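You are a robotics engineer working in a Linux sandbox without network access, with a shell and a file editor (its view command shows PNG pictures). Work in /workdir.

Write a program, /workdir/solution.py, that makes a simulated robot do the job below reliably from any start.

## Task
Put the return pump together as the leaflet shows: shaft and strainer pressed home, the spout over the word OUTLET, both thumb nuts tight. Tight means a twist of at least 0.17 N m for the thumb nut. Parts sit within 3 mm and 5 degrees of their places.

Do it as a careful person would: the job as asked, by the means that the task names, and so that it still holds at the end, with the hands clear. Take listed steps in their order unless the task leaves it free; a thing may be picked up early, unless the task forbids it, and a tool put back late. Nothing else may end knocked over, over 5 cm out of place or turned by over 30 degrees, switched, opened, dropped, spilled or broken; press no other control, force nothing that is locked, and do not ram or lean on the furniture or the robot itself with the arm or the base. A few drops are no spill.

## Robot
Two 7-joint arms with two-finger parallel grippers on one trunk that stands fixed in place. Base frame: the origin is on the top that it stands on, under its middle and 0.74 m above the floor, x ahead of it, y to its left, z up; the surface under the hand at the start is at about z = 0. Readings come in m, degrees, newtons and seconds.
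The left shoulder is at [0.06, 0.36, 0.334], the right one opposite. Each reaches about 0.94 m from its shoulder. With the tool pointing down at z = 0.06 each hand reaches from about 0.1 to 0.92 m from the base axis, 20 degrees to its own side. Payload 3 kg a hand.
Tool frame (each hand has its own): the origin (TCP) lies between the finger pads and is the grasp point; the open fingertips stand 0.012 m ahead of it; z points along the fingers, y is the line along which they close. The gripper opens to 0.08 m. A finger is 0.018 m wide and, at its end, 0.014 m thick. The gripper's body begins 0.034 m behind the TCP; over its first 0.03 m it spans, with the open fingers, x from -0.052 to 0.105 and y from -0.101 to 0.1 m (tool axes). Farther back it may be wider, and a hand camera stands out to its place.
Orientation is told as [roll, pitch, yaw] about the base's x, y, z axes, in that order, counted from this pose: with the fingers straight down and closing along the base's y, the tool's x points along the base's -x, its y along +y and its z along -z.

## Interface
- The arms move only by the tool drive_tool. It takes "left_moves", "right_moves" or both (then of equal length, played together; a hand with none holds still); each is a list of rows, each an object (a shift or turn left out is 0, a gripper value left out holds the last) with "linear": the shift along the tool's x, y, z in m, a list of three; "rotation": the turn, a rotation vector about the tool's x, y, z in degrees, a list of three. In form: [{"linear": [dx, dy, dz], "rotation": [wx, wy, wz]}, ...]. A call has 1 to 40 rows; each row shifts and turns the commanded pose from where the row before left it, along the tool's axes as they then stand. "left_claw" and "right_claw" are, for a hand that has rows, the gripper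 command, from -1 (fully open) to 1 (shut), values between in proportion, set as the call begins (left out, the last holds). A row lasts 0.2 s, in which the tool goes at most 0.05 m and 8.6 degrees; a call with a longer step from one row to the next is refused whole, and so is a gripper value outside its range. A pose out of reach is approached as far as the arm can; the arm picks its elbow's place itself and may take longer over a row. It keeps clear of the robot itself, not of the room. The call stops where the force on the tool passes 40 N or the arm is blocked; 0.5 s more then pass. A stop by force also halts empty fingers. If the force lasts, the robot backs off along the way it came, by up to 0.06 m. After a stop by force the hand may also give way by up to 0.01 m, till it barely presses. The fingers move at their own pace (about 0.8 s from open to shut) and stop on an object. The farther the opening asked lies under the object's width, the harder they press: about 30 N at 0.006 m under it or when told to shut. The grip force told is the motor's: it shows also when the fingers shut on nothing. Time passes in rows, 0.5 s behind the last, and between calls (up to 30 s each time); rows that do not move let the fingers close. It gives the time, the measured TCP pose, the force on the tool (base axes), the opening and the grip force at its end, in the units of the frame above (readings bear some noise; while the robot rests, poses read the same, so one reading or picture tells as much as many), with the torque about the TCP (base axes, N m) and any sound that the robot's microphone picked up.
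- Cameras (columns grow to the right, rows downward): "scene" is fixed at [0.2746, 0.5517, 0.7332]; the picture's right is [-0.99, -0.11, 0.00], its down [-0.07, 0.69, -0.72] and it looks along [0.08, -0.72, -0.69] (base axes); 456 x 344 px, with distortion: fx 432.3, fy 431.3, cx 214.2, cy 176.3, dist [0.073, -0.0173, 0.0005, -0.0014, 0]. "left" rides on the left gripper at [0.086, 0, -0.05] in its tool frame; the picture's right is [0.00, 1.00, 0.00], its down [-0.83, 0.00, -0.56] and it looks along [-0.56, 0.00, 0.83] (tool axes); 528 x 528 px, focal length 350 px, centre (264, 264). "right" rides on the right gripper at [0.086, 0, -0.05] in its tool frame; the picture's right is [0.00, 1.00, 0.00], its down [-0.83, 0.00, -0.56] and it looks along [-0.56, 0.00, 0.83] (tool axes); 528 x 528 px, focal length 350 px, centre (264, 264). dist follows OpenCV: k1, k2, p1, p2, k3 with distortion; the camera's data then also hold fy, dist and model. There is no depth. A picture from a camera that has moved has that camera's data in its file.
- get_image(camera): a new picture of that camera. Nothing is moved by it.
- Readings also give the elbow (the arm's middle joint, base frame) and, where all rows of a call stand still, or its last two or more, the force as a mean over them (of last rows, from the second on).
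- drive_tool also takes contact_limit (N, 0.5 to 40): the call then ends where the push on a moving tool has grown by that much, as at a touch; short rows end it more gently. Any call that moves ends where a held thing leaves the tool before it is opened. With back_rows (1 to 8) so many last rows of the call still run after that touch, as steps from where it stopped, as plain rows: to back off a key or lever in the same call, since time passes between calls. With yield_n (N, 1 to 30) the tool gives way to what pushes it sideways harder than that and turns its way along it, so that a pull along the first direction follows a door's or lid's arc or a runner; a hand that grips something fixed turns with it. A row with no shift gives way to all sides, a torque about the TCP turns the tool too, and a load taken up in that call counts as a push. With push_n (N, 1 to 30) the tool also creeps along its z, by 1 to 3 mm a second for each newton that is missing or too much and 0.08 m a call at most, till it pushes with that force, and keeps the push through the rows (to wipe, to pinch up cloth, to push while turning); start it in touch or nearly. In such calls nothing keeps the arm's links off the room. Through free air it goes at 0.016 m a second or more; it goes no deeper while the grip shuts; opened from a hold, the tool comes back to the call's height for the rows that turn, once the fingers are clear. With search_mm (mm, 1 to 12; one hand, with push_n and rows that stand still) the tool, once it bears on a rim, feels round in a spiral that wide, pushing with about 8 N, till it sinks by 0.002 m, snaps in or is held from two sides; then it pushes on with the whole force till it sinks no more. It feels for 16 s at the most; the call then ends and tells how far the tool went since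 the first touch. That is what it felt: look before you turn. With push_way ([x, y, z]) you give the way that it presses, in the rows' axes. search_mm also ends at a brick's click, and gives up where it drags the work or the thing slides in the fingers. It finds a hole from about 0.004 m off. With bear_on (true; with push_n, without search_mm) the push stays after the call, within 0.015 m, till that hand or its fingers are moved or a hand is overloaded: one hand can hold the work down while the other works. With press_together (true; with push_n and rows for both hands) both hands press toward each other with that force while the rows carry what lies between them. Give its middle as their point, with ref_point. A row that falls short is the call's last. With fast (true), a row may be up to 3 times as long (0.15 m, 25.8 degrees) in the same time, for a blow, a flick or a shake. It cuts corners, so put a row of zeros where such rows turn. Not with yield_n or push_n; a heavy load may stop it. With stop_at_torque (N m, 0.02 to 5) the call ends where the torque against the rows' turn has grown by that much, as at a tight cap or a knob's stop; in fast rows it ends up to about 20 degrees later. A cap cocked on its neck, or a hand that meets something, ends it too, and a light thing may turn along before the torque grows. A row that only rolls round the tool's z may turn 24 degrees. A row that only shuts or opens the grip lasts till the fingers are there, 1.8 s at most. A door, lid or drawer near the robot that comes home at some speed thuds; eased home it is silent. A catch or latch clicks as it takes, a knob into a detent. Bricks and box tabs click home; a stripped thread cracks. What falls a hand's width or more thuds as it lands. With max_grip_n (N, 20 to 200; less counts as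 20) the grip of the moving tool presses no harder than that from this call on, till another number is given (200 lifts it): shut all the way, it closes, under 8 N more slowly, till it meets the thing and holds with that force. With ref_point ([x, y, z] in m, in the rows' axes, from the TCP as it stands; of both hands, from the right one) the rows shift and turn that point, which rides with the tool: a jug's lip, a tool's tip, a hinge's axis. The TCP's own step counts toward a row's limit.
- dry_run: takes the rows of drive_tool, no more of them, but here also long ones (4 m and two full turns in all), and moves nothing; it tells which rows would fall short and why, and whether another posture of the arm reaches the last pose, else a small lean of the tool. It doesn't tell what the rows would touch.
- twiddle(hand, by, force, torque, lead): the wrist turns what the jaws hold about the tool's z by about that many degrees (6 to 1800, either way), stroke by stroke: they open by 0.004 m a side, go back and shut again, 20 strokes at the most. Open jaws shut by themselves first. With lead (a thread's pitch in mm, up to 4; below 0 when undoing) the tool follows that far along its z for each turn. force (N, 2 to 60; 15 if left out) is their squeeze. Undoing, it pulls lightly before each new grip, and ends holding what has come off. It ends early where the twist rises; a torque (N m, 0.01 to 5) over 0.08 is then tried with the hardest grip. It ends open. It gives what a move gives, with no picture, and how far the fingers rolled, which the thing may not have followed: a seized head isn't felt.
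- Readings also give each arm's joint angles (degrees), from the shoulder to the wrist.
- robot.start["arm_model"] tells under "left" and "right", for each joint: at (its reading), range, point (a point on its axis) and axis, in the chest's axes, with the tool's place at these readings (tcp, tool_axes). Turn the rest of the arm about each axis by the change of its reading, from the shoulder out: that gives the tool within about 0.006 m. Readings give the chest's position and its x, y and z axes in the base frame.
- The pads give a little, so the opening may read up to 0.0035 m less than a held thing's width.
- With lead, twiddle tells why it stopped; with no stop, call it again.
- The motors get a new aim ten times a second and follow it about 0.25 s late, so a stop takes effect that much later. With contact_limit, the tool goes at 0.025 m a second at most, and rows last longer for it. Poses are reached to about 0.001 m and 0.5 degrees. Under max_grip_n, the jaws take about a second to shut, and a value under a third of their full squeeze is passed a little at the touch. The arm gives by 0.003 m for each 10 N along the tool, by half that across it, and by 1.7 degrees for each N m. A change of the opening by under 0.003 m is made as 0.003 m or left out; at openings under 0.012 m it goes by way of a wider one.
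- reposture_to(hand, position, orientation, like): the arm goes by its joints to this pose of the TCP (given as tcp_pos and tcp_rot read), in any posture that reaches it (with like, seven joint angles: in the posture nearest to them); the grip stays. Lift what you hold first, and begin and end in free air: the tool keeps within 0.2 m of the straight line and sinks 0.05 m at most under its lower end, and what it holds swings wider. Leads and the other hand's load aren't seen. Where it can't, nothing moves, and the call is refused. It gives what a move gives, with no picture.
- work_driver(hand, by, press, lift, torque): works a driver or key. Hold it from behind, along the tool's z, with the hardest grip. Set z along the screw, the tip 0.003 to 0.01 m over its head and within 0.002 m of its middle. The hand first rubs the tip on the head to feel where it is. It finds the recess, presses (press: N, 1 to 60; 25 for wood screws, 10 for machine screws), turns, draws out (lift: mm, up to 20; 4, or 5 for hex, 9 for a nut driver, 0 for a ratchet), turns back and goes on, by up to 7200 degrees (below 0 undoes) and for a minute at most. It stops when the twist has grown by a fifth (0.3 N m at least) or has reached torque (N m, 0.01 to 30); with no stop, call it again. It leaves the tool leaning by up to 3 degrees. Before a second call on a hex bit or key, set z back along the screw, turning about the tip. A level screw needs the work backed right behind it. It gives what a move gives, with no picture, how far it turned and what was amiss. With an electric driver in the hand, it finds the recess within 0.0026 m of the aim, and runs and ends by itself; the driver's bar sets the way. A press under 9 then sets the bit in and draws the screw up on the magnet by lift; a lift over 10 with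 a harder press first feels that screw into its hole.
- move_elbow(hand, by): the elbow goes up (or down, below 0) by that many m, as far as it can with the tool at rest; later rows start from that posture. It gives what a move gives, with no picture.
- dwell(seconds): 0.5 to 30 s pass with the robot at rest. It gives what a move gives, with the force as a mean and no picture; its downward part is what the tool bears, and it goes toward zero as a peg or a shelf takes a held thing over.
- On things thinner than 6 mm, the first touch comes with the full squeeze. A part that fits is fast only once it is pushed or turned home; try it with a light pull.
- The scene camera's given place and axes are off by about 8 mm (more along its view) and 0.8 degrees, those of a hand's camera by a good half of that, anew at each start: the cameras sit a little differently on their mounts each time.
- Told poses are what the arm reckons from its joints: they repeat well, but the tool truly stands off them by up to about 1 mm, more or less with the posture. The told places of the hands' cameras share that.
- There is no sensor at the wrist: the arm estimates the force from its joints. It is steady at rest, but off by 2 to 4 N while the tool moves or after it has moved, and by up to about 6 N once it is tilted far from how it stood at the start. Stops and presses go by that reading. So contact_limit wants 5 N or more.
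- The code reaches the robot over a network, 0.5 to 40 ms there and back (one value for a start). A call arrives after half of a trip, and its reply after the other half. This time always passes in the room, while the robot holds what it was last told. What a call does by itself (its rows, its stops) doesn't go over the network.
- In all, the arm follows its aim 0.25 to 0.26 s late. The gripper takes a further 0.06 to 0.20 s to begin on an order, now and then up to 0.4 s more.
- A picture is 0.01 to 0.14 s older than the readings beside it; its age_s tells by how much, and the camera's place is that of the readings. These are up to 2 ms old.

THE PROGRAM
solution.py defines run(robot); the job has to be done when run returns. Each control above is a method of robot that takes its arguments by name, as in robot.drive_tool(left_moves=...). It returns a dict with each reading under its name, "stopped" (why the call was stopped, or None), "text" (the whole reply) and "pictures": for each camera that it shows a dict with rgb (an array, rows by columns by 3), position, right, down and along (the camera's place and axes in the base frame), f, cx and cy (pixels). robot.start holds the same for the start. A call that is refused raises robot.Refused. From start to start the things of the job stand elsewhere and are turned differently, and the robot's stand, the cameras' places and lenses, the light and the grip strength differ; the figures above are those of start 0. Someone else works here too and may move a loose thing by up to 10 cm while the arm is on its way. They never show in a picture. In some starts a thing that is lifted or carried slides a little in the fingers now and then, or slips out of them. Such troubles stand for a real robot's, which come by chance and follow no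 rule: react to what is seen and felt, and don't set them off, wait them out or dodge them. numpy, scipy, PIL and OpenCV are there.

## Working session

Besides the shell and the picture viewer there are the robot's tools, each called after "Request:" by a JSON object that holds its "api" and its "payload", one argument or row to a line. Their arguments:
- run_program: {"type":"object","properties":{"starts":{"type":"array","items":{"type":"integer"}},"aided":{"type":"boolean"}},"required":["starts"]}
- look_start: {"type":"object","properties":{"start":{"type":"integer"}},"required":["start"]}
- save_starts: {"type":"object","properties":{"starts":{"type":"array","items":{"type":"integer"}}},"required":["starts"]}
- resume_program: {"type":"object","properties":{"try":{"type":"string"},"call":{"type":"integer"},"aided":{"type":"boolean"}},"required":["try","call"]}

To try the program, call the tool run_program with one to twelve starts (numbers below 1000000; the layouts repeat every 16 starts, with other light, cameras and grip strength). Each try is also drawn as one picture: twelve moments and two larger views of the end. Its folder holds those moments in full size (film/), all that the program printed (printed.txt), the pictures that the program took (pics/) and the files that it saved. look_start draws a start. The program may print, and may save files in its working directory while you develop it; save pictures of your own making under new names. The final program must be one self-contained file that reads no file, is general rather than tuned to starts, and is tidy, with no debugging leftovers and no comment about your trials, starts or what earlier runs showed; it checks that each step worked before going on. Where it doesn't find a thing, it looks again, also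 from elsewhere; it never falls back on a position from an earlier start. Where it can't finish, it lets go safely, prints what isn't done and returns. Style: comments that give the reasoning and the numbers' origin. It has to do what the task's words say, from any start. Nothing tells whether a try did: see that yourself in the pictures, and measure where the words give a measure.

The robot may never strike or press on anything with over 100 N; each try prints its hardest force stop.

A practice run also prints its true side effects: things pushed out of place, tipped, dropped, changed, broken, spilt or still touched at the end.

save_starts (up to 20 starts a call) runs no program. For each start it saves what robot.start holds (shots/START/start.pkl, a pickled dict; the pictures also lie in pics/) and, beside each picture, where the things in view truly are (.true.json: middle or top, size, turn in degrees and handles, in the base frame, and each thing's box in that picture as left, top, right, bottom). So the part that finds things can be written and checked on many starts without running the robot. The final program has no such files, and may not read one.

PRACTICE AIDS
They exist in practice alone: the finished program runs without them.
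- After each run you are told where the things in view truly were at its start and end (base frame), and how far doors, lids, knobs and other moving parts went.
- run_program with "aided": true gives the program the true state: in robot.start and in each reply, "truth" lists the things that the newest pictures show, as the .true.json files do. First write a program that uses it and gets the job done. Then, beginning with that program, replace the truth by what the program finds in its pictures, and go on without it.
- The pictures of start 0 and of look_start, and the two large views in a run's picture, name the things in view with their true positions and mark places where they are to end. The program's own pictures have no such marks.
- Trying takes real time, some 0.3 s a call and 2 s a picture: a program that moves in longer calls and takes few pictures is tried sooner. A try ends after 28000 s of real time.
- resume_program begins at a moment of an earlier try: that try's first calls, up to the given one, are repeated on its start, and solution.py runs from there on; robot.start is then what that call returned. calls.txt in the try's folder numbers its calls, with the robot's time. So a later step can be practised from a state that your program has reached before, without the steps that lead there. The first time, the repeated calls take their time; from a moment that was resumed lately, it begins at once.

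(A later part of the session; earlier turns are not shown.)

```bash
cd /workdir; ls; wc -l src/*.py; cat runs/081_start339/printed.txt | head -50; cat src/h_look.py
```

```text
dev
dev_sum.py
keep
pics
runs
shots
solution.py
src
start0
   126 src/a_geom.py
   136 src/b_arm.py
   341 src/c_move.py
   161 src/d_shapes.py
   255 src/e_view.py
   185 src/f_parts.py
   218 src/g_plan.py
   411 src/h_look.py
   171 src/i_carry.py
   267 src/j_fit.py
   105 src/k_screw.py
    49 src/z_run.py
  2425 total
impeller: it does not show on its seat
The pump is assembled.
# ------------------------------------------------------------------ finding everything
# What of the robot itself could be taken for a part: the trunk, and the plates under the arms.
ROBOT_BLOCKERS = [box_skin(low, high, 1) for low, high in (
    ((-0.065, -0.052, 0), (0.045, 0.052, 0.08)), ((-0.135, -0.035, 0.07), (0.075, 0.035, 0.115)),
    ((-0.14, -0.022, 0.1), (0.01, 0.022, 0.5)),
    ((-0.1, 0.26, 0), (0.085, 0.46, 0.02)), ((-0.1, -0.46, 0), (0.085, -0.26, 0.02)))]
SPHERE = unit(np.array([n for n in itertools.product((-1, 0, 1), repeat=3) if any(n)], float))
BENCH = (-0.05, -0.75), (0.78, 0.75)  # as far as the hands can work
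# Views of the left hand that cover its half of the bench from 0.5 m: place, azimuths and elevation.
ANY_AZIMUTH = range(0, 360, 30)
SURVEY = [((0.2, 0.62), ANY_AZIMUTH, 90), ((0.32, 0.38), ANY_AZIMUTH, 90), ((0.5, 0.15), (-30, 0, 30), 62),
          ((0.34, 0.1), ANY_AZIMUTH, 90), ((0.14, -0.12), (180,), 75)]
FAR_END = (0.45, 0.15, -0.15, -0.45)  # places along the wall, where only what has rolled away gets to
# True things mostly score 0.7 to 1 in settle(); other things of their colour mostly stay under 0.55.
SURE, PLAIN = 0.7, 0.55
# On its seat a part scores 0.7 or more; the pump's own round edges can lend an absent one 0.5.
SEATED = 0.62


class Watcher(Planner):
    """Knows where the things are, and looks again where they no longer are."""

    def __init__(self, robot):
        super().__init__(robot)
        self.mounts = {hand: Mount() for hand in HANDS}
        self.body = Thing("pump body", BODY, (BLACK, 70, 80, 90))
        self.holder = Thing("holder", HOLDER, (WOOD, 10, 80, 100))
        self.parts = pump_parts()
        self.shaft, self.impeller, self.ring, self.cover, *self.nuts, self.strainer = self.parts
        self.leaflet = None
        # Until the leaflet is found, it may stand anywhere ahead.
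        self.obstacles["leaflet"] = [Convex.box(pose(), (0.3, -0.6, 0), (0.8, 0.6, 0.27))]

    def picture(self, hand):
        picture = self.call("get_image", camera=hand)["pictures"][hand]
        limbs = [apply(self.tool(other(hand)), points)
                 for points in HAND_BOXES + np.split(finger_skin(self.gap(other(hand))), 2)]
        for arm, shown in ((hand, BALL_LINK <= 3), (other(hand), ~BALL_IS_HAND)):
            centres = self.arms[arm].balls(self.joints(arm))[0]
            limbs += [centre + 1.05 * radius * SPHERE for centre, radius in zip(centres[shown], BALL_RADIUS[shown])]
        return View(picture, self.mounts[hand], self.tool(hand), self.gap(hand), limbs)

    def look(self, target, distance, directions, hands=HANDS):
        """A picture of a point from the handiest of some (azimuth, elevation) directions; None if there is none."""
        options = []
        for hand, (azimuth, elevation) in itertools.product(hands, directions):
            tool = viewpoint(target, distance, azimuth, elevation)
            if self.hand_room(tool, OPEN) > 0.02:
                options.append((*self.best_posture(hand, [tool]), hand, tool))
        roomy = (option for option in sorted(options, key=lambda option: option[0]) if option[0] < 6
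                 and self.arm_room(option[2], option[1], True, self.parked(other(option[2]), option[3][:3, 3])) > 0.02)
        for _, joints, hand, tool in itertools.islice(roomy, 3):
            try:
                self.make_way(hand, tool[:3, 3])
                self.travel(hand, joints)
            except Trouble:
                continue
            self.fingers(hand, OPEN)
            return self.picture(hand)
        return None

    def note(self, thing, where):
        thing.where = where
        self.obstacles.pop(thing.name, None)
        if where is not None:
            self.obstacles[thing.name] = hull(thing.shape, where)
            thing.last_seen, thing.last_axis = thing.middle, where[:3, 2]

    def blockers(self, *but, above=0.0):
        """Corner points of everything else that is known to rise above a level, and may hide a thing or pass for it."""
        known = [[apply(thing.where @ solid.frame, solid.corners) for solid in thing.shape.solids]
                 for thing in [self.body, self.holder] + self.parts if thing.where is not None and thing not in but]
        known = [[corners for corners in solids if corners[:, 2].max() > above] for solids in known]
        leaflet = [] if self.leaflet is None else [apply(self.leaflet, LEAFLET_CORNERS)]
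        return [np.vstack(solids) for solids in known if solids] + ROBOT_BLOCKERS + leaflet

    # -- the first look round

    def survey(self, turned):
        """Pictures of the whole bench, one by one; None for a place that no camera gets to see."""
        for hand, side in zip(HANDS, (1, -1)):
            for (x, y), azimuths, elevation in SURVEY:
                target = np.r_[turn(EZ, turned)[:2, :2] @ (0.04, 0) + (x - 0.04, side * y), 0]
                yield self.look(target, 0.52, [(azimuth, elevation) for azimuth in azimuths], [hand])

    def find_leaflet(self, views, coarseness, error):
        """It faces the robot, give or take 45 degrees. As an obstacle it is widened by what the fit may be off."""
        small, views = ([view.coarse(factor) for view in views] for factor in (4, coarseness))
        guesses = [pose((0.56, 0, 0), turn(EZ, yaw)) for yaw in range(-135, -44, 5)]
        # Shifted along its length it still matches above, below and at a printed picture, so rivals are compared.
        rivals = best_matches(LEAFLET, guesses, small, [view.free() for view in small], (0.18, 0.42), 0.012, count=5)
        rivals += [] if self.leaflet is None else [self.leaflet]
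        where, score = plainest(rated_fit(LEAFLET, rival, views, [0.02, 0.02, 0, 0, 0, 5]) for rival in rivals)
        if score > 0.4:  # in a glaring picture it stands out little from the bench
            self.leaflet = where
            corners = LEAFLET_CORNERS + np.sign(LEAFLET_CORNERS) * error
            self.obstacles["leaflet"] = [Convex.around(where, corners, [(0, -0.267, 0.142), (0, 0.267, 0.055)])]
        if self.leaflet is None:
            raise Trouble("the leaflet was not found")

    def find_body(self, views):
        """The body, and each camera's mount from how the body looks in its different views."""
        for mount in self.mounts.values():
            mount.forget()
        small, blockers = [view.coarse(3) for view in views], self.blockers(self.body)
        masks = [view.free(blockers) for view in small]
        # Until the mounts are known the pictures disagree, so each is judged on its own.
        found = [settle(self.body, BODY, where, [view], blockers, 0.012)
                 for where, _ in search(self.body, small, *BENCH, blockers)[:4]
                 for view in clearest(small, masks, apply(where, BODY.middle), 3)[0]]
        if not found or plainest(found)[1] < PLAIN:
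            raise Trouble("the pump body was not found")
        self.note(self.body, plainest(found)[0])
        for hand in HANDS:
            own = [view for view in views if view.mount is self.mounts[hand]]
            self.calibrate(hand, own, (9, 7, 5, 4, 3, 2))
            # Views from all round separate the camera's offset from the body's place.
            for side in (45, 135, 225, 315):
                view = self.look(apply(self.body.where, EZ * 0.07), 0.21,
                                 itertools.product((side - 30, side, side + 30), (55, 70)), [hand])
                own += [view] if view else []
                views += [view] if view else []
            self.calibrate(hand, own, (9, 7, 5, 4, 3, 2, 2))
            self.mounts[hand].known = True
        where, support = fit(BODY, self.body.where, views, [2 * MM] * 3 + [0, 0, 1], self.blockers(self.body))
        if support < 0.5:
            raise Trouble("the pictures of the pump body do not agree")
        self.note(self.body, self.outlet_side(where, views))

    def calibrate(self, hand, views, reaches):
        where, _ = fit(BODY, self.body.where, views, [5 * MM, 5 * MM, 1 * MM, 0, 0, 2], self.blockers(self.body),
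                       reaches, mount=self.mounts[hand])
        self.note(self.body, where)

    def outlet_side(self, where, views):
        """Turn the body's frame so that the white lettering on its black deck is on the -y side."""
        word = grid((-0.014, -0.0375), (0.014, -0.0325), 0.5 * MM).reshape(-1, 3) + EZ * DECK * MM
        frames = where, where @ pose(axes=turn(EZ, 180))
        mottled = np.zeros(2)
        for view in views:
            pixels = view.project(np.array([apply(frame, word) for frame in frames]))
            if view.sample(view.free(), pixels).min() > 0:
                mottled += view.sample(view.log, pixels).mean(2).std(1)
        if mottled.max() < 2 * mottled.min() or mottled.max() == 0:
            raise Trouble("the word OUTLET was not found")
        return frames[mottled.argmax()]

    def find_bearings(self):
        """Survey the bench until the leaflet and the body show, each time from other places; gives the pictures."""
        views = []
        for turned in (0, 120, 240):
            views += filter(None, self.survey(turned))
            try:
                self.find_leaflet(views, 4, 0.01)
                self.find_body(views)
                return views
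            except Trouble as trouble:
                print(f"Looking again: {trouble}")
        raise Trouble("the work place was not made out")

    def look_round(self):
        for hand in HANDS:
            self.glide(hand, shifted(self.tool(hand), EZ * max(0, 0.42 - self.tool(hand)[2, 3])))
        views = self.find_bearings()
        self.find_leaflet(views, 2, 4 * MM)  # once more, now that the mounts are known
        # Plain colours first: what is known is masked, and cannot be taken for the white nuts.
        for part in [self.shaft, self.ring, self.cover, self.impeller, self.strainer] + self.nuts:
            self.spot(part, views, *BENCH)

    # -- loose parts

    def spot_holder(self, views, low, high):
        """The board alone looks much the same from both ends; the shaft and the ring tell them apart."""
        blockers = self.blockers(self.holder, self.shaft, self.ring)
        found = search(self.holder, views, np.array(low) - 0.06, np.array(high) + 0.06, blockers)
        if not found or found[0][1] < PLAIN:
            return
        ends = [found[0][0] @ pose(axes=turn(EZ, yaw)) for yaw in (0, 180)]
        if self.holder.where is not None and self.shaft.placed:
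            return self.note(self.holder, min(ends, key=lambda end: apart(end, self.holder.where)[1]))
        laden = joined((HOLDER, pose()), (SHAFT_END, SHAFT_ON_HOLDER), (RING, RING_ON_HOLDER))
        fits = [rated_fit(laden, end, views, [2 * MM, 2 * MM, 0.3 * MM, 0, 0, 2], blockers) for end in ends]
        self.note(self.holder, plainest(fits)[0])

    def round_about(self, part, where):
        """The blockers for a part in this pose; one that has fallen may lie on a board or on the deck."""
        if part.has_fallen:
            return self.blockers(part, above=apply(where, part.shape.corners)[:, 2].min() + 0.024)
        return self.blockers(part, *([self.holder, self.ring] if part in (self.shaft, self.ring) else []))

    def refit_in_socket(self, where, views):
        """The shaft stands straight in its holder's socket; once jolted, it leans there by up to 4 degrees."""
        shape = SHAFT.among(HOLDER, inverse(where) @ self.holder.where, by_tone=False)
        blockers = self.blockers(self.shaft, self.holder, self.ring)
        best = rated_fit(shape, where, views, [2 * MM, 2 * MM, 0.3 * MM, 0, 0, 0], blockers)
        if best[1] < 0.85:
            for yaw, lean in [(0, 0)] + [(yaw, 4) for yaw in range(0, 360, 30)]:
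                guess = pose(where[:3, 3], turn(turn(EZ, yaw) @ EX, lean) @ turn(EZ, heading(where[:3, 0])))
                leaning, score = rated_fit(shape, guess, views, [MM, MM, 0.3 * MM, 1, 1, 0], blockers)
                best = plainest([best, (leaning, score - 0.1)])
        return best

    def refit(self, part, where, views):
        """A part's pose and score from a good guess."""
        if part is self.shaft and where[2, 2] > 0.9 and self.holder.where is not None:
            return self.refit_in_socket(where, views)
        blockers = self.round_about(part, where)
        fits = [settle(part, part.shape, where, views, blockers)]
        if not part.is_round and fits[0][1] < 0.8:
            fits += [settle(part, part.shape, where @ pose(axes=turn(EZ, yaw)), views, blockers)
                     for yaw in (-12, -6, 6, 12)]
        if part.has_fallen:
            fits.append(settle(part, part.shape.by_edges(), where, views, blockers))
        if part in self.nuts and abs(where[2, 2]) < 0.5 and apply(where, NUT.corners)[:, 2].min() < 4 * MM:
            # It may have sagged since it was last seen; taken for level, it would hang askew in the fingers.
            for lean, _ in part.rests[:2]:
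                rest = part.resting(apply(where, EZ * part.patch_at)[:2], heading(where[:3, 2]), lean)
                rest, score = settle(part, NUT, rest, views, blockers)
                fits.append((rest, score - 0.08))
        return plainest(fits)

    def accept(self, part, where, views):
        """Note a part that was found. A round one may be given any spin, so it gets the one that suits its grips."""
        if part is self.strainer:
            where = slots_last(where, views)
        if part is self.shaft and where[2, 2] < 0.9 and where[:3, 2] @ part.last_axis < 0:
            where = end_for_end(SHAFT, where)  # its ends look alike, but it most likely points as it did before
        if part is self.ring and self.holder.where is not None:
            across = unit(np.cross(where[:3, 2], self.holder.where[:3, 0]))  # some grips then fit between the rails
            where = pose(where[:3, 3], np.c_[np.cross(across, where[:3, 2]), across, where[:3, 2]])
        elif part.is_round:
            where = pose(where[:3, 3], turn(EZ, heading(where[:3, 2])) @ turn(EY, angle_between(where[:3, 2], EZ)))
        self.note(part, where)
        return True

    def spot(self, part, views, low, high):
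        """Search a rectangle of the bench for a part, and note where it is; False if it does not show."""
        found, beside = [], [part]
        if part in (self.shaft, self.ring):
            beside += [self.holder, self.ring]
            self.spot_holder(views, low, high)
            if self.holder.where is not None:
                place = SHAFT_ON_HOLDER if part is self.shaft else RING_ON_HOLDER
                found = [self.refit(part, self.holder.where @ place, views)]
        if not found or found[0][1] < PLAIN:
            found = search(part, views, low, high, self.blockers(*beside))
        return bool(found) and found[0][1] > PLAIN and self.accept(part, found[0][0], views)

    def suspects(self, part, view):
        """The poses in which a part that has fallen may lie, by one picture: on the bench or on the pump's deck."""
        seen = view.onto_level(np.array([(0, 0), (0, 1), (1, 0), (1, 1)]) * view.size, 0)[:, :2]
        bench = np.clip(seen.min(0), *BENCH), np.clip(seen.max(0), *BENCH)
        deck = self.body.middle[:2] - 0.05, self.body.middle[:2] + 0.05
        found = []
        for (area, level), by_tone in itertools.product(((bench, 0), (deck, DECK)), (True, False)):
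            rests = {(lean, level) for lean, _ in part.rests}
            found += search(part, [view], *area, self.blockers(part, above=level * MM + 0.024), by_tone, rests)
        if part is self.shaft and self.holder.where is not None:
            found.append(self.refit(part, self.holder.where @ SHAFT_ON_HOLDER, [view]))
        return [where for where, score in sorted(found, key=lambda pair: -pair[1]) if score > 0.45]

    def close_views(self, point, elevations=(50, 70)):
        """Pictures of a point from two different sides; in a corner, from wherever a camera gets to."""
        views, azimuths = [], ANY_AZIMUTH
        anyhow = (*elevations, 35, 90)
        for distance, heights in [(0.2, elevations)] * 2 + [(0.3, elevations)] * 2 + [(0.3, anyhow), (0.4, anyhow)]:
            directions = [way for way in itertools.product(azimuths, heights) if self.in_sight(point, *way)]
            view = self.look(point, distance, directions) if len(views) < 2 else None
            if view:
                views, azimuths = views + [view], heading(view.eye[:3, 2]) + np.arange(60, 301, 30)
        return views

    def can_rest(self, part, where):
        """A part that has fallen neither floats nor lies inside the pump; loose things it may have pushed away."""
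        skin = apply(where, part.skin)
        gaps = {name: min(piece.distance(skin).min() for piece in pieces) for name, pieces in self.obstacles.items()}
        if part is self.shaft and gaps.get(self.holder.name, 0) < -1.5 * MM:
            return False  # the holder's rails and edges look just like the shaft lying along them
        if any(part.hull.distance(apply(inverse(where) @ fitted.where, fitted.skin)).min() < -3.5 * MM
               for fitted in [self.cover] + self.nuts if fitted.placed):
            return False  # nor are the spout or a fitted nut to be taken for a round part lying on the deck
        return min(skin[:, 2].min(), *gaps.values()) < 5 * MM and gaps[self.body.name] > -3.5 * MM

    def inspect(self, part, where, eye):
        """A suspect's score, pose and pictures from close by. If it leans on a board, it is nearer to the eye."""
        middle, lying = apply(where, part.shape.middle), abs(where[2, 2]) < 0.9
        views = self.close_views(middle)
        if not views:
            return 0.0, where, views
        best, score = self.refit(part, where, views)
        if part is self.shaft and not lying:
            return score, best, views
        score *= self.can_rest(part, best)
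        if len(views) > 1 and score < 0.85:
            axes, blockers = level_axes(where), self.round_about(part, where)
            guesses = [pose(middle + (eye - middle) * rise / (eye - middle)[2],
                            axes @ turn(EX, roll) @ turn(EY, pitch) @ axes.T) @ pose(-middle) @ where
                       for rise in np.arange(0, 0.022, 0.003) for pitch in range(-18, 19, 6)
                       for roll in ((0,) if lying else range(-18, 19, 9))]
            small = [view.coarse(2) for view in views]
            masks = [view.free(blockers, length(middle - view.eye[:3, 3])) for view in small]
            for shape in (part.shape, part.shape.by_edges()):
                guess = best_matches(shape, guesses, small, masks, 4.5 * MM, 1.5 * MM)[0]
                leaning, rating = rated_fit(shape, guess, views, [2 * MM] * 3 + [4 * (not lying), 4, 4], blockers, axes)
                if rating - 0.05 > score and self.can_rest(part, leaning):
                    best, score = leaning, rating - 0.05
        return score, best, views

    def views_for(self, part):
        """Pictures from above and from the sides of where a part last was, then of all the bench."""
        if part.last_seen is not None:
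            for distance, azimuths, elevations in ((0.38, ANY_AZIMUTH, (90, 75)), (0.3, range(0, 180, 30), (70, 55)),
                                                   (0.3, range(180, 360, 30), (70, 55))):
                yield self.look(np.r_[part.last_seen[:2], 0], distance, itertools.product(azimuths, elevations))
        yield from self.survey(turned=self.random.uniform(0, 360))
        for y in FAR_END:
            yield self.look(np.array([0.66, y + self.random.uniform(-0.05, 0.05), 0]), 0.45,
                            itertools.product(ANY_AZIMUTH, (90, 75, 60)))

    def find(self, part):
        """Look for a part that is not where it was; it may have been moved, or have fallen in any way."""
        self.note(part, None)
        part.has_fallen, inspected, best = True, [], (0.0,)
        doubt = 0.12 * (part is self.shaft)  # any straight edge is a fair match for it
        for count, view in enumerate(filter(None, self.views_for(part))):
            # From above, the pump's own round edges look like a part on its seat, so it must show from the sides too.
            if self.spot_on_seat(part, [view]):
                top = apply(part.where, part.shape.middle * (0, 0, 2))
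                if self.spot_on_seat(part, self.close_views(top, (35, 50)) or [view]):
                    return
            for where in self.suspects(part, view)[:3]:
                middle = apply(where, part.shape.middle)
                if best[0] - doubt < SURE and sum(length(middle - place) < 0.02 for place in inspected) < 2:
                    best = max(best, self.inspect(part, where, view.eye[:3, 3]), key=lambda found: found[0])
                    inspected.append(middle)
            # The more places have shown nothing better, the more a fair match counts.
            if best[0] - doubt > max(SURE - 0.025 * count, PLAIN):
                return self.accept(part, *best[1:])
        raise Trouble(f"the {part.name} was not found")

    def still_there(self, part, view):
        """Refine a part's pose from close by; False if it has tipped or been moved, and is to be taken otherwise."""
        where, score = self.refit(part, part.where, [view])
        shift, twist = apart(where, part.where)
        # Right where it is expected, less is needed to believe in it.
        if score > (0.35 if shift < 3 * MM else PLAIN) and shift < 8 * MM and twist < 15:
            tipped = abs(where[2, 2] - part.where[2, 2]) > 0.1
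            self.note(part, where)
            return not tipped
        if part.has_fallen or not self.spot(part, [view], part.middle[:2] - 0.13, part.middle[:2] + 0.13):
            self.note(part, None)
        return False

    def neighbours_moved(self, part, view):
        """Other parts near this one may have been moved too, and the hand is to keep clear of them."""
        moved = False
        for neighbour in self.parts:
            if neighbour is part or neighbour.placed or neighbour.where is None:
                continue
            middle = neighbour.middle
            shown = view.sample(view.free(self.blockers(neighbour, self.holder)), view.project(neighbour.corners))
            if shown.min() > 0 and self.refit(neighbour, neighbour.where, [view])[1] < 0.35:
                self.spot(neighbour, [view], middle[:2] - 0.12, middle[:2] + 0.12)
                moved |= length(neighbour.middle - middle) > 8 * MM
        return moved

    # -- the pump as it grows

    def assembly(self, *but):
        """The body with the parts that are on it, in the body's frame."""
        return joined((BODY, pose()), *[(part.shape, inverse(self.body.where) @ part.where)
                                        for part in self.parts if part.placed and part not in but])

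    def in_sight(self, point, azimuth, elevation):
        """Whether the pump leaves a point in sight for a camera that looks this way."""
        eye = point - 0.2 * turn(EZ, azimuth) @ turn(EY, elevation) @ EX
        eye, point = apply(inverse(self.body.where), [eye, point])
        return self.assembly().first_hit(eye, point[None])[0][0] > 0.195

    def seen_body(self, views, blockers=(), but=()):
        """The body's pose as these pictures have it, with the arm's own error in this posture taken out."""
        where, _ = fit(self.assembly(*but), self.body.where, views, [1.2 * MM, 1.2 * MM, 0.6 * MM, 0, 0, 0.4],
                       [], (5, 4, 3, 2, 2), masks=[view.free(blockers) for view in views])
        return where

    def seen_on_pump(self, part, views, guess, spread):
        """Fit a part that is on the pump, from a guess in the body's frame; gives its pose there, and its score."""
        body = self.seen_body(views, [apply(self.body.where @ guess, part.shape.corners)] * (part is not self.ring),
                              [part])
        shapes = [part.shape.among(self.assembly(part), inverse(guess), by_tone) for by_tone in (True, False)]
        where, score = plainest(rated_fit(shape, body @ guess, views, spread) for shape in shapes)
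        return inverse(body) @ where, score

    def spot_on_seat(self, part, views):
        """A part that has left the fingers over the pump may stand on its seat, at any level."""
        self.note(part, None)
        masks, levels = [view.free() for view in views], np.arange(part.seated, part.meets + MM, MM)
        scores = [match(part.shape.among(self.assembly(part), inverse(part.seat(level)), by_tone=False),
                        self.body.where @ part.seat(level), views, masks, np.zeros((1, 3)))[0][0] for level in levels]
        guess = part.seat(levels[np.argmax(scores)])
        where, score = self.seen_on_pump(part, views, guess, [MM, MM, MM, 2, 2, 2 * (not part.is_round)])
        if score > SEATED and length(where[:2, 3] - guess[:2, 3]) < 2 * MM and angle_between(where[:3, 2], EZ) < 5:
            self.note(part, self.body.where @ part.seat(where[2, 3]))
        return part.where is not None

    def is_started(self, part):
        """Whether a part stands on its seat's axis, low enough to be held there."""
        where = inverse(self.body.where) @ part.where
        return length(where[:2, 3] - (part.x, 0)) < 2 * MM and where[2, 3] < part.meets + MM
```

```bash
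cd /workdir; cat src/f_parts.py; cat src/j_fit.py
```

```text
# ------------------------------------------------------------------ the things of the job
# Sizes are in mm, measured in close pictures from several sides. A part's z axis points up once it
# is fitted, and its origin is the middle of its lower end. The word OUTLET is on the body's -y side.
DECK, COLLAR_TOP, STUD_TOP, STUD_X = 83.5, 90.0, 101.5, 46.0
BODY = Shape(Block(WOOD, (175.5, 123.2), 0, 10.4), Block(BLACK, (107.2, 77.1), 10.4, DECK),
             Block(BLACK, (114.4, 77.1), 10.4, 80.3), Block(BLACK, (107.2, 82.5), 10.4, 80.3),
             Cylinder(BLACK, 47.1, 80, COLLAR_TOP),
             *[Cylinder(WHITE, 5.9, 80, STUD_TOP, (side * STUD_X, 0, 0)) for side in (1, -1)],
             marks=[(47.1, (0, 0, COLLAR_TOP)), (41.2, (0, 0, COLLAR_TOP)), (27, (0, 0, DECK))])
# The board that the shaft stands on, in a socket, and the ring lies on, across two rails.
HOLDER = Shape(Block(WOOD, (169.4, 79.4), 0, 9.9), Cylinder(WOOD, 20, 9, 28.5, (-57.7, 0, 0)),
               *[Block(WOOD, (75, 5), 9, 18.9, (35, side * 15, 0)) for side in (1, -1)])
SHAFT_ON_HOLDER, RING_ON_HOLDER = pose((-0.0577, 0, 0.0099)), pose((0.035, 0, 0.0189))
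# The leaflet is an A3 sheet that leans back on a prop; its front is on the -y side.
LEAFLET = Shape(Block(PAPER, (420, 1), 0, 298, (0, -96, 0), turn(EX, -27.5)))
LEAFLET_CORNERS = np.array([(x, y, z) for x in (-0.21, 0.21) for y, z in ((-0.097, 0), (0.045, 0.267), (0.1, 0))])

SHAFT = Shape(Cylinder(WHITE, 6, 0, 82))
SHAFT_END = Shape(Cylinder(WHITE, 6, 81.5, 82))  # lit from above, a standing shaft is bright only here
IMPELLER = Shape(Cylinder(BLACK, 25.2, 0, 43.6), Cylinder(WHITE, 37.6, 43.6, 46), Cylinder(WHITE, 38, 60.6, 62),
                 Cylinder(WHITE, 12.5, 46, 65), marks=[(22, (0, 0, 62)), (6.7, (0, 0, 65))],
                 ends=[Cylinder(SHADED, 34, 46, 60.6)])
RING = Shape(Torus(ORANGE, 52.2, 4.25, 2.1))
COVER = Shape(Cylinder(BLUE, 57.5, 0, 22), Cylinder(BLUE, 55, 20, 23.3), Cylinder(BLUE, 28.8, 20, 40),
              Cylinder(BLUE, 26.6, 20, 41.7), Block(BLUE, (113.5, 19.7), 0.2, 4.7),
              Cylinder(BLUE, 18, 20, 60.8, (0, 0, 10.8), turn(EX, 90)),
              marks=[(7.3, (STUD_X, 0, 4.7)), (7.3, (-STUD_X, 0, 4.7)), (21.7, (0, 0, 41.7))])
NUT = Shape(Cylinder(WHITE, 13.8, 0, 25), Cylinder(WHITE, 24.85, 24, 34.75), Cylinder(WHITE, 21.8, 25, 36.25),
            marks=[(21.8, (0, 0, 36.25))],
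            ends=[Cylinder(SHADED, 13.8, -0.05, 0), Cylinder(BLACK, 7.1, -0.1, 0),
                  Cylinder(SHADED, 24.85, 23.95, 24), Cylinder(SHADED, 21.8, 36.25, 36.3)])
STRAINER = Shape(Cylinder(BLACK, 35.5, 0, 43.4))


def hull(shape, where):
    return [Convex.around(where @ solid.frame, solid.corners) for solid in shape.solids]


class Thing:
    """Something to be found on the bench.

    patch: the tone that gives it away, where on its axis that is, and how thick and long it looks (mm).
    rests: the ways it can rest, each as its axis's angle from the vertical and the level under it (mm).
    """

    def __init__(self, name, shape, patch, rests=((0, 0),), is_round=False):
        self.name, self.shape, self.rests, self.is_round = name, shape, rests, is_round
        self.tone, (self.patch_at, self.thickness, self.extent) = patch[0], np.array(patch[1:]) * MM
        self.where, self.last_seen, self.last_axis = None, None, EZ

    @property
    def middle(self):
        return apply(self.where, self.shape.middle)

    @property
    def corners(self):
        return apply(self.where, self.shape.corners)

    def resting(self, xy, yaw, lean=0, level=0):
        """Its pose with the patch over a point and its axis leaning towards a yaw."""
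        axes = turn(EZ, yaw) @ turn(EY, lean)
        return pose(np.r_[xy - axes[:2, 2] * self.patch_at, level * MM - (self.shape.corners @ axes[2]).min()], axes)


class Part(Thing):
    """A part of the pump.

    grip: how far up its axis the fingers take it, and how wide it is there (mm).
    levels: the height of its lower end where it first meets the pump, is plainly in, is let go, and ends (mm).
    """

    def __init__(self, name, shape, patch, rests, grip, levels, x=0.0):
        super().__init__(name, shape, patch, rests, is_round=shape is not COVER)
        self.grip_at, self.width = np.array(grip) * MM
        self.meets, self.entered, self.released, self.seated = np.array(levels) * MM
        self.x, self.hull = x * MM, Convex.around(pose(), shape.corners)
        self.skin = np.vstack([apply(solid.frame, solid.corners * (1, 1, 0) + EZ * z)
                               for solid in shape.on_its_side.solids
                               for z in np.linspace(solid.corners[0, 2], solid.corners[-1, 2], 15)])
        self.snaps = shape in (SHAFT, STRAINER)
        self.placed = self.has_fallen = False

    def seat(self, level):
        """Its pose in the body's frame, with its lower end at a level."""
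        return pose((self.x, 0, level))

    def spun(self, where):
        """The poses that are as good as this one: a round part may be turned about its axis."""
        return [where @ pose(axes=turn(EZ, spin)) for spin in range(0, 360 if self.is_round else 1, 30)]

    def seats(self, body):
        """The poses in which it may be let go."""
        return self.spun(body @ self.seat(self.released))


def pump_parts():
    """The parts in the leaflet's order. A nut lies level on its head's rim, or sags onto its shank."""
    nut = NUT, (WHITE, 24, 26, 30), ((90, 0), (77, 0), (180, 0), (0, 0)), (30, 25), (102.8, 101.0, 99, 92.9)
    return [Part("shaft", SHAFT, (WHITE, 41, 6, 82), ((90, 0), (90, 10), (0, 0)), (78, 6), (43.5, 39, 29.5, 29.5)),
            Part("impeller", IMPELLER, (WHITE, 58, 38, 38), ((0, 0), (82, 0)), (62, 38), (111.5, 108.5, 41.6, 41)),
            Part("seal ring", RING, (ORANGE, 2, 5, 57), ((0, 19), (0, 0)), (2.1, 4.5), (113, 113, 113, 83.9)),
            Part("cover", COVER, (BLUE, 20, 58, 58), ((0, 0),), (38, 28.8), (STUD_TOP, 91, 88, 88)),
            Part("first thumb nut", *nut, x=-STUD_X), Part("second thumb nut", *nut, x=STUD_X),
            Part("strainer", STRAINER, (BLACK, 21.7, 36, 40), ((90, 0), (0, 0)), (32, 35.5), (129.7, 125, 116, 116))]


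def end_for_end(shape, where):
    """The pose of a plain cylinder that looks the same, with its ends exchanged."""
    return where @ pose(2 * shape.middle, turn(EX, 180))


def slots_last(where, views):
    """The strainer's pose with the smooth sleeve at its origin and the slotted half beyond."""
    poses, stripes = (where, end_for_end(STRAINER, where)), np.zeros(2)
    for view, (k, candidate) in itertools.product(views, enumerate(poses)):
        eye = apply(inverse(candidate), view.eye[:3, 3]) - STRAINER.middle
        arc = turn(EZ, heading(eye) + np.arange(-40, 41, 5)) @ EX * STRAINER.solids[0].radius
        pixels = view.project(apply(candidate, arc[:, None] + np.arange(32, 39)[:, None] * EZ * MM))
        if view.sample(view.free(), pixels).min() > 0:
            shade = view.sample(view.log, pixels).mean((1, 2))
            stripes[k] += np.abs(np.diff(shade, 2)).mean() * length(eye[:2]) / length(eye) ** 3
    return poses[stripes.argmax()]


def level_axes(where):
    """Upright axes whose x points the way that a pose leans."""
    return turn(EZ, heading(where[:3, 2] if abs(where[2, 2]) < 0.9 else where[:3, 0]))


def clearest(views, masks, point, count):
    """The nearest of the views that show a point, and their masks."""
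    shown = [(view, mask) for view, mask in zip(views, masks) if view.sample(mask, view.project(point[None])) > 0]
    shown.sort(key=lambda pair: length(pair[0].eye[:3, 3] - point))
    return [view for view, _ in shown[:count]], [mask for _, mask in shown[:count]]


def rated_fit(shape, where, views, spread, blockers=(), axes=np.eye(3)):
    """Fit a shape from a good guess; gives its pose and how plainly it shows there, up to 1."""
    reach = np.clip(max(spread[:3]) / max(view.pixel_size(where[:3, 3]) for view in views), 4, 12)
    where, support = fit(shape, where, views, spread, blockers, (reach, reach * 0.7, 4, 3, 2), axes)
    masks = [view.free(blockers, length(where[:3, 3] - view.eye[:3, 3])) for view in views]
    contrast, shown = match(shape, where, views, masks, np.zeros((1, 3)))
    return where, np.sqrt(max(contrast[0], 0) * support * min(1, shown[0] / 0.6))


def plainest(fits):
    """The best of some (pose, score) pairs."""
    return max(fits, key=lambda pair: pair[1])


def settle(thing, shape, where, views, blockers, slack=4 * MM):
    """The same for a thing at rest, which keeps its height and can only turn in some ways."""
    lying = abs(where[2, 2]) < 0.9
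    spread = [slack, slack, 0.5 * MM, 0, 3 * (lying and len(views) > 1), 8 if lying or not thing.is_round else 0]
    return rated_fit(shape, where, views, spread, blockers, level_axes(where))


def search(thing, views, low, high, blockers, by_tone=True, rests=None):
    """The poses within a rectangle at which a thing shows in some views, the plainest first."""
    shape, tone = (thing.shape, thing.tone) if by_tone else (thing.shape.by_edges(), NO_TONE)
    masks = [view.free(blockers) for view in views]
    found, places = [], {}
    for lean, level in rests or thing.rests:
        sample = thing.resting(np.zeros(2), 0, lean, level)
        height = round(apply(sample, EZ * thing.patch_at)[2], 2)
        if height not in places:
            places[height] = spots(views, masks, low, high, tone, height, thing.thickness, thing.extent)
        for xy in places[height][:6]:
            point = np.r_[xy, height]
            near, _ = clearest(views, masks, point, 3)
            if not near:
                continue
            # Guesses are tried on pixels so large that the thing only just shows.
            pixel = max(1.4 * MM, min(thing.thickness / 4, thing.extent / 22))
            small = [view.coarse(int(np.clip(pixel / view.pixel_size(point) + 0.3, 1, 8))) for view in near]
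            radius = length(apply(sample, shape.corners)[:, :2]).max()
            turns = 1 if thing.is_round and lean % 180 == 0 else int(2 * np.pi * radius / (4 * pixel))
            guesses = [thing.resting(xy, yaw, lean, level) for yaw in np.arange(turns) * 360 / turns]
            small_masks = [view.free(blockers, length(point - view.eye[:3, 3])) for view in small]
            reach = thing.extent / (4 if by_tone else 2.5)
            where = best_matches(shape, guesses, small, small_masks, reach, 1.2 * pixel)[0]
            found.append(settle(thing, shape, where, near, blockers, 3 * pixel))
    return sorted(found, key=lambda pair: -pair[1])


# ------------------------------------------------------------------ fitting a part to the pump
SIDEWAYS_GIVE = 0.15 * MM  # per N, as the arm itself gives across the tool


class Fitter(Carrier):
    def __init__(self, robot):
        super().__init__(robot)
        self.pump = None  # the body's pose, as the working hand's camera has it

    def over_seat(self, part, plan, level):
        """The tool pose that has the held part on its seat's axis, with its lower end at a level."""
        spin = self.body.where[:3, :3].T @ plan.target[:3, :3]
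        return self.pump @ part.seat(level) @ pose(axes=spin) @ plan.held

    def level(self, plan):
        return (inverse(self.pump) @ self.tool(plan.hand) @ inverse(plan.held))[2, 3]

    def seen_in_hand(self, part, plan, views):
        """Between flat pads a part can only slide along them and swing about their closing line."""
        tool = self.tool(plan.hand)
        shape = part.shape.among(self.assembly(), plan.held @ inverse(tool) @ self.pump, by_tone=False)
        slides = grid((-0.012, -0.012), (0.012, 0.012), MM).reshape(-1, 3)[:, [0, 2, 1]] @ tool[:3, :3].T
        swing_step = np.degrees(1.5 * MM / length(part.shape.corners - plan.held[:3, 3]).max())
        swings = np.arange(-round(22 / swing_step), round(22 / swing_step) + 1) * swing_step
        guesses = [tool @ pose(axes=turn(EY, swing)) @ inverse(plan.held) for swing in swings]
        small = [view.coarse(max(1, int(0.9 * MM / view.pixel_size(tool[:3, 3])))) for view in views]
        masks = [view.free(within=length(view.eye[:3, 3] - tool[:3, 3]) + 0.02) for view in small]
        scores = np.array([match(shape, guess, small, masks, slides)[0] for guess in guesses])
        # It most likely lies as it was taken, so a change has to show clearly.
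        scores -= 6 * length(slides) + np.abs(swings[:, None]) / 300
        swing, slide = np.unravel_index(scores.argmax(), scores.shape)
        guesses = [tool @ inverse(plan.held), shifted(guesses[swing], slides[slide])]
        spread = [1.5 * MM, 0.5 * MM, 1.5 * MM, 0.7, 2, 0.7]
        if part is self.cover:
            # It is held by its round intake, which may also roll between the pads.
            guesses += [guess @ pose(axes=turn(EZ, roll)) for guess in guesses for roll in (-10, -5, 5, 10)]
            spread[3] = spread[5] = 2
        if part is self.ring:
            # So may the ring's round wall, which tips the far side up or down.
            across = plan.held[:3, 1]
            wall = across * (across @ plan.held[:3, 3])
            guesses += [guess @ pose(wall, turn(np.cross(EZ, across), roll)) @ pose(-wall)
                        for guess in guesses for roll in (-24, -16, -8, 8, 16, 24)]
            spread = [2.5 * MM, 1 * MM, 2.5 * MM, 4, 4, 4]
        kept, *others = [rated_fit(shape, guess, views, spread, axes=tool[:3, :3]) for guess in guesses]
        moved = plainest(others)
        return moved if moved[1] > kept[1] + 0.06 else kept

    def side_view(self, part, plan):
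        """A hand's own camera sees a swing about its closing line end on; the other one can see it from the side."""
        where, across = self.tool(plan.hand) @ inverse(plan.held), heading(self.tool(plan.hand)[:3, 1])
        azimuths = [across + side + skew for side in (0, 180) for skew in (-50, -35, -15, 15, 35, 50)]
        for distance in (0.22, 0.28, 0.35):
            directions = [way for way in itertools.product(azimuths, (15, 30)) if self.in_sight(where[:3, 3], *way)]
            view = self.look(where[:3, 3], distance, directions, [other(plan.hand)])
            if view:
                self.make_way(plan.hand, where[:3, 3])
                body = self.seen_body([view], [apply(where, part.shape.corners)])
                view.told = self.pump @ inverse(body) @ view.told
                return [view]
        return []

    def take_aim(self, part, plan, from_aside):
        """Part and pump are seen in the same pictures, so that the errors of arm and camera drop out."""
        hand = plan.hand
        views = [self.picture(hand)]
        self.check_hold(plan)
        self.pump = self.seen_body(views, [apply(self.tool(hand) @ inverse(plan.held), part.shape.corners)])
        where, score = self.seen_in_hand(part, plan, views)
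        # In one picture alone a part that has swung looks much like one that has slid, the thin shaft most of all.
        shift, swing = apart(where @ plan.held, self.tool(hand))
        doubtful = part is self.shaft or shift > 3 * MM or swing > 4
        if from_aside or doubtful or score < PLAIN:
            views += self.side_view(part, plan)
            where, score = self.seen_in_hand(part, plan, views)
        if score > 0.4 and (len(views) > 1 or from_aside or not doubtful):
            plan.held = inverse(where) @ self.tool(hand)
        if self.hand_room(self.over_seat(part, plan, part.released), self.gap(hand) + 0.006, [part.name]) < -MM:
            plan.troubles += 2
            raise Trouble("it has slid too far in the fingers")

    def feel_down(self, part, plan, level, aside=0.0):
        """Lower a part towards a level, until it touches something."""
        self.line(plan.hand, shifted(self.over_seat(part, plan, level), aside),
                  step=1.5 * MM, contact_limit=TOUCH, rest=3)

    def raise_to(self, plan, level):
        if self.level(plan) < level - MM:
            self.glide(plan.hand, shifted(self.tool(plan.hand), EZ * (level - self.level(plan))), step=3 * MM)

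    def enter(self, part, plan, aside):
        """Lower a part this far beside its aim until it is in or stands on a rim; gives the force reading before."""
        hand, above = plan.hand, part.meets + 4 * MM
        self.raise_to(plan, above)
        self.line(hand, shifted(self.over_seat(part, plan, self.level(plan)), aside), step=3 * MM, contact_limit=TOUCH)
        self.feel_down(part, plan, above, aside)
        free = self.force(hand)
        if self.level(plan) < above + 2 * MM:
            # Friction in its joints keeps the arm up to 1 mm beside the commanded way; that is steered against.
            drift = (self.tool(hand) - self.commanded(hand))[:3, 3] * (1, 1, 0)
            self.line(hand, shifted(self.commanded(hand), -drift))
            self.feel_down(part, plan, part.entered - 2 * MM * (part is not self.ring), aside - drift)
            if part is not self.ring:
                # The impeller rubs on the shaft from the start.
                self.push(plan, free, part.entered, lambda _: 26 if part is self.impeller else TOUCH)
        return free

    def gauge(self, nut, plan):
        """A nut goes only 2 mm onto its stud unturned, too little to go by a picture: its rim feels the stud's top."""
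        self.enter(nut, plan, self.tool(plan.hand)[:3, 1] * (3.5 * MM, 3.5 * MM, 0))
        if nut.meets - 2.3 * MM < self.level(plan) < nut.meets + 4 * MM:
            self.pump = shifted(self.pump, EZ * (self.level(plan) - nut.meets))

    def feel_in(self, part, plan, tries):
        """Try the aim, then the likeliest places round it; gives the force reading in free air once the part is in."""
        hand, places = plan.hand, grid((-4 * MM,) * 2, (4 * MM,) * 2, 0.25 * MM).reshape(-1, 3)
        sight = unit((self.tool(hand) @ CAMERA_ON_TOOL)[:3, 2] * (1, 1, 0))
        doubt = length(places) - 0.3 * np.abs(places @ sight)  # a picture tells least along its line of sight
        for _ in range(tries):
            aside = places[doubt.argmin()]
            free = self.enter(part, plan, aside)
            # The ring is let go above the impeller, a little higher if the finger inside it touches that first.
            if self.level(plan) < part.entered + 12 * MM * (part is self.ring):
                return free
            # The chamfers catch a part from about 1 mm off, and just beyond that they push it towards the hole.
            touched = (self.tool(hand) - self.over_seat(part, plan, self.level(plan)))[:3, 3] * (1, 1, 0)
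            doubt[(length(places - touched) < 1.4 * MM) | (length(places - aside) < 0.6 * MM)] = np.inf
            nudge = (self.force(hand) - free) * (1, 1, 0)
            doubt -= 0.15 * places @ nudge / max(length(nudge), 4)
        return None

    def push(self, plan, free, level, limit):
        """Push down in strides, giving way sideways, to a level, a snap or a force that depends on the friction."""
        hand, snaps, friction = plan.hand, self.sounds.count("snap"), 0.0
        for _ in range(60):
            force, left = self.force(hand) - free, self.level(plan) - level
            if left > 6 * MM:
                friction = force[2]
            if left < 0 or force[2] > min(FIRM, limit(friction)):
                return
            if self.sounds.count("snap") > snaps and limit(friction) >= FIRM:
                return
            sideways = force * (1, 1, 0)
            give = unit(sideways) * np.clip(length(sideways) - 2, 0, 6) * SIDEWAYS_GIVE
            # The arm gives by 1 mm for every 4 to 5 N, so a stride that meets a stop adds that much force.
            stride = np.clip(min(left - 8 * MM, (38 - force[2]) / 5 * MM), MM, 5 * MM)
            self.line(hand, shifted(self.commanded(hand), give - EZ * stride), step=MM, rest=3)

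    def press(self, part, plan, free, friction=0.0):
        """Bring a part that has entered right home: until it snaps in, or the force rises over its friction."""
        if part.snaps:
            self.push(plan, free, part.seated - 6 * MM, lambda _: FIRM)
            return self.sounds[-1:] == ["snap"]
        if part in self.nuts:
            # One that meets nothing has gone down beside its stud, and would fall if it were let go.
            self.push(plan, free, part.released - 3 * MM, lambda _: TOUCH + 2)
            return abs(self.level(plan) - part.released - 0.3 * MM) < 2 * MM
        # The impeller stops just short of the floor of its well: forced against that, it unseats the shaft.
        level = part.released - 2 * MM * (part is not self.impeller)
        self.push(plan, free, level, lambda rubbing: max(rubbing, friction) + 5)
        return self.level(plan) < part.released + 2 * MM

    def mount(self, part, plan):
        """Put the part in the hand on its seat and let go; False if it is on, but still has to be pressed home."""
        hand, hover = plan.hand, max(part.meets, COLLAR_TOP * MM) + 12 * MM
        self.carry(part, plan)
        self.pump = self.body.where
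        self.line(hand, self.over_seat(part, plan, hover), step=4 * MM, contact_limit=TOUCH)
        for from_aside, tries in ((False, 3), (True, 7)):
            self.take_aim(part, plan, from_aside)
            if part in self.nuts:
                self.gauge(part, plan)
            free = self.feel_in(part, plan, 1 if part is self.ring else tries)
            home = free is not None and (part is self.ring or self.press(part, plan, free))
            if free is not None and not home and part is self.shaft and part.has_fallen:
                # Its ends look alike, but only one of them catches.
                self.raise_to(plan, hover)
                plan.held, plan.is_relay = end_for_end(SHAFT, pose()) @ plan.held, True
                raise Trouble("it does not snap in, and is to be turned end for end")
            # Pulled off again, the impeller would take the shaft with it.
            if home or (free is not None and (part.snaps or part is self.impeller)):
                self.let_go(part, plan)
                return home
            self.raise_to(plan, hover)
        self.setbacks.append((hand, plan.target @ plan.held))
        raise Trouble("it does not go onto its seat")

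    def confirm(self, part, hand, level, play=2.5 * MM):
        """See that a part sits on its seat, at most this play above a level; in doubt, from two more sides."""
        guess, views = part.seat(level), [self.picture(hand)]
        spread = [1.5 * MM, 1.5 * MM, 2 * MM, 2, 2, 2 * (not part.is_round)]
        for azimuths in (range(0, 180, 30), range(180, 360, 30), None):
            where, score = self.seen_on_pump(part, views, guess, spread)
            shift = length(apply(where, part.shape.middle) - apply(guess, part.shape.middle))
            straight = angle_between(where[:3, 2], EZ) < 5
            if score > SEATED and shift < 2.5 * MM and where[2, 3] < level + play and straight:
                part.placed = True
                return self.note(part, self.body.where @ guess)
            if azimuths:
                view = self.look(apply(self.body.where @ guess, part.shape.corners[-1] * EZ), 0.17,
                                 itertools.product(azimuths, (40, 55)))
                views += [view] if view else []
        self.note(part, None)
        raise Trouble("it does not show on its seat")

    def next_step(self, part):
        """Do whatever brings a part nearer to its seat from where it is now."""
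        level = part.released if part in self.nuts else part.seated
        if self.carried and self.carried.is_relay:
            self.set_down(part, self.carried)
        elif self.carried:
            hand = self.carried.hand
            if self.mount(part, self.carried):
                # Rubbing on the shaft, the impeller may have slid up in the fingers and stopped short.
                self.confirm(part, hand, level, 1.5 * MM if part is self.impeller else 2.5 * MM)
            else:
                self.spot_on_seat(part, [self.picture(hand)])
        elif part.where is None:
            self.find(part)
        elif self.is_started(part):
            hand = self.push_home(part)
            if part.snaps and self.sounds[-1:] != ["snap"]:
                raise Trouble("it does not snap in")
            self.confirm(part, hand, level)
        else:
            plan = self.reach(part)
            if plan:
                self.take(part, plan)

    def push_home(self, part):
        """Press on top of a part that stands on its seat, with the fingertips; gives the hand."""
        top = part.shape.corners[:, 2].max() - MM * (part is self.impeller)  # its disc is felt 1 mm under its hub
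        plans = [Plan(0, hand, grip(top + TIPS[0, 2], 0, spin)) for hand in HANDS for spin in range(0, 360, 45)]
        ways = [[shifted(part.where @ plan.held, EZ * STAND_OFF), self.body.where @ part.seat(part.seated) @ plan.held]
                for plan in plans]
        plan, way = min(zip(plans, ways), key=lambda pair: self.best_posture(pair[0].hand, pair[1])[0])
        hand, plan.target = plan.hand, part.where
        self.go(hand, way)
        if part.snaps or part is self.impeller:
            # On the impeller the fingers bear on its upper disc, and leave room for its hub between them.
            self.glide(hand, way[0], opening=0.0 if part.snaps else 0.022)
            self.pump = self.seen_body([self.picture(hand)])
            self.feel_down(part, plan, self.level(plan) - STAND_OFF + 5 * MM)
            free = self.force(hand)
            self.feel_down(part, plan, part.seated)
            self.press(part, plan, free, friction=FIRM)  # the way left is too short to measure the friction
            self.glide(hand, way[0], step=0.01)
        self.fingers(hand, OPEN)
        return hand

    def fit_part(self, part):
        troubles, shaken, self.sounds = 0, False, []
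        for _ in range(40):
            try:
                if shaken:
                    self.recover(part)
                shaken = False
                self.next_step(part)
            except Trouble as trouble:
                print(f"{part.name}: {trouble}")
                troubles, shaken = troubles + 1, True
            if part.placed or troubles > 10:
                break
        if not part.placed:
            raise Trouble(f"the {part.name} could not be fitted")
```

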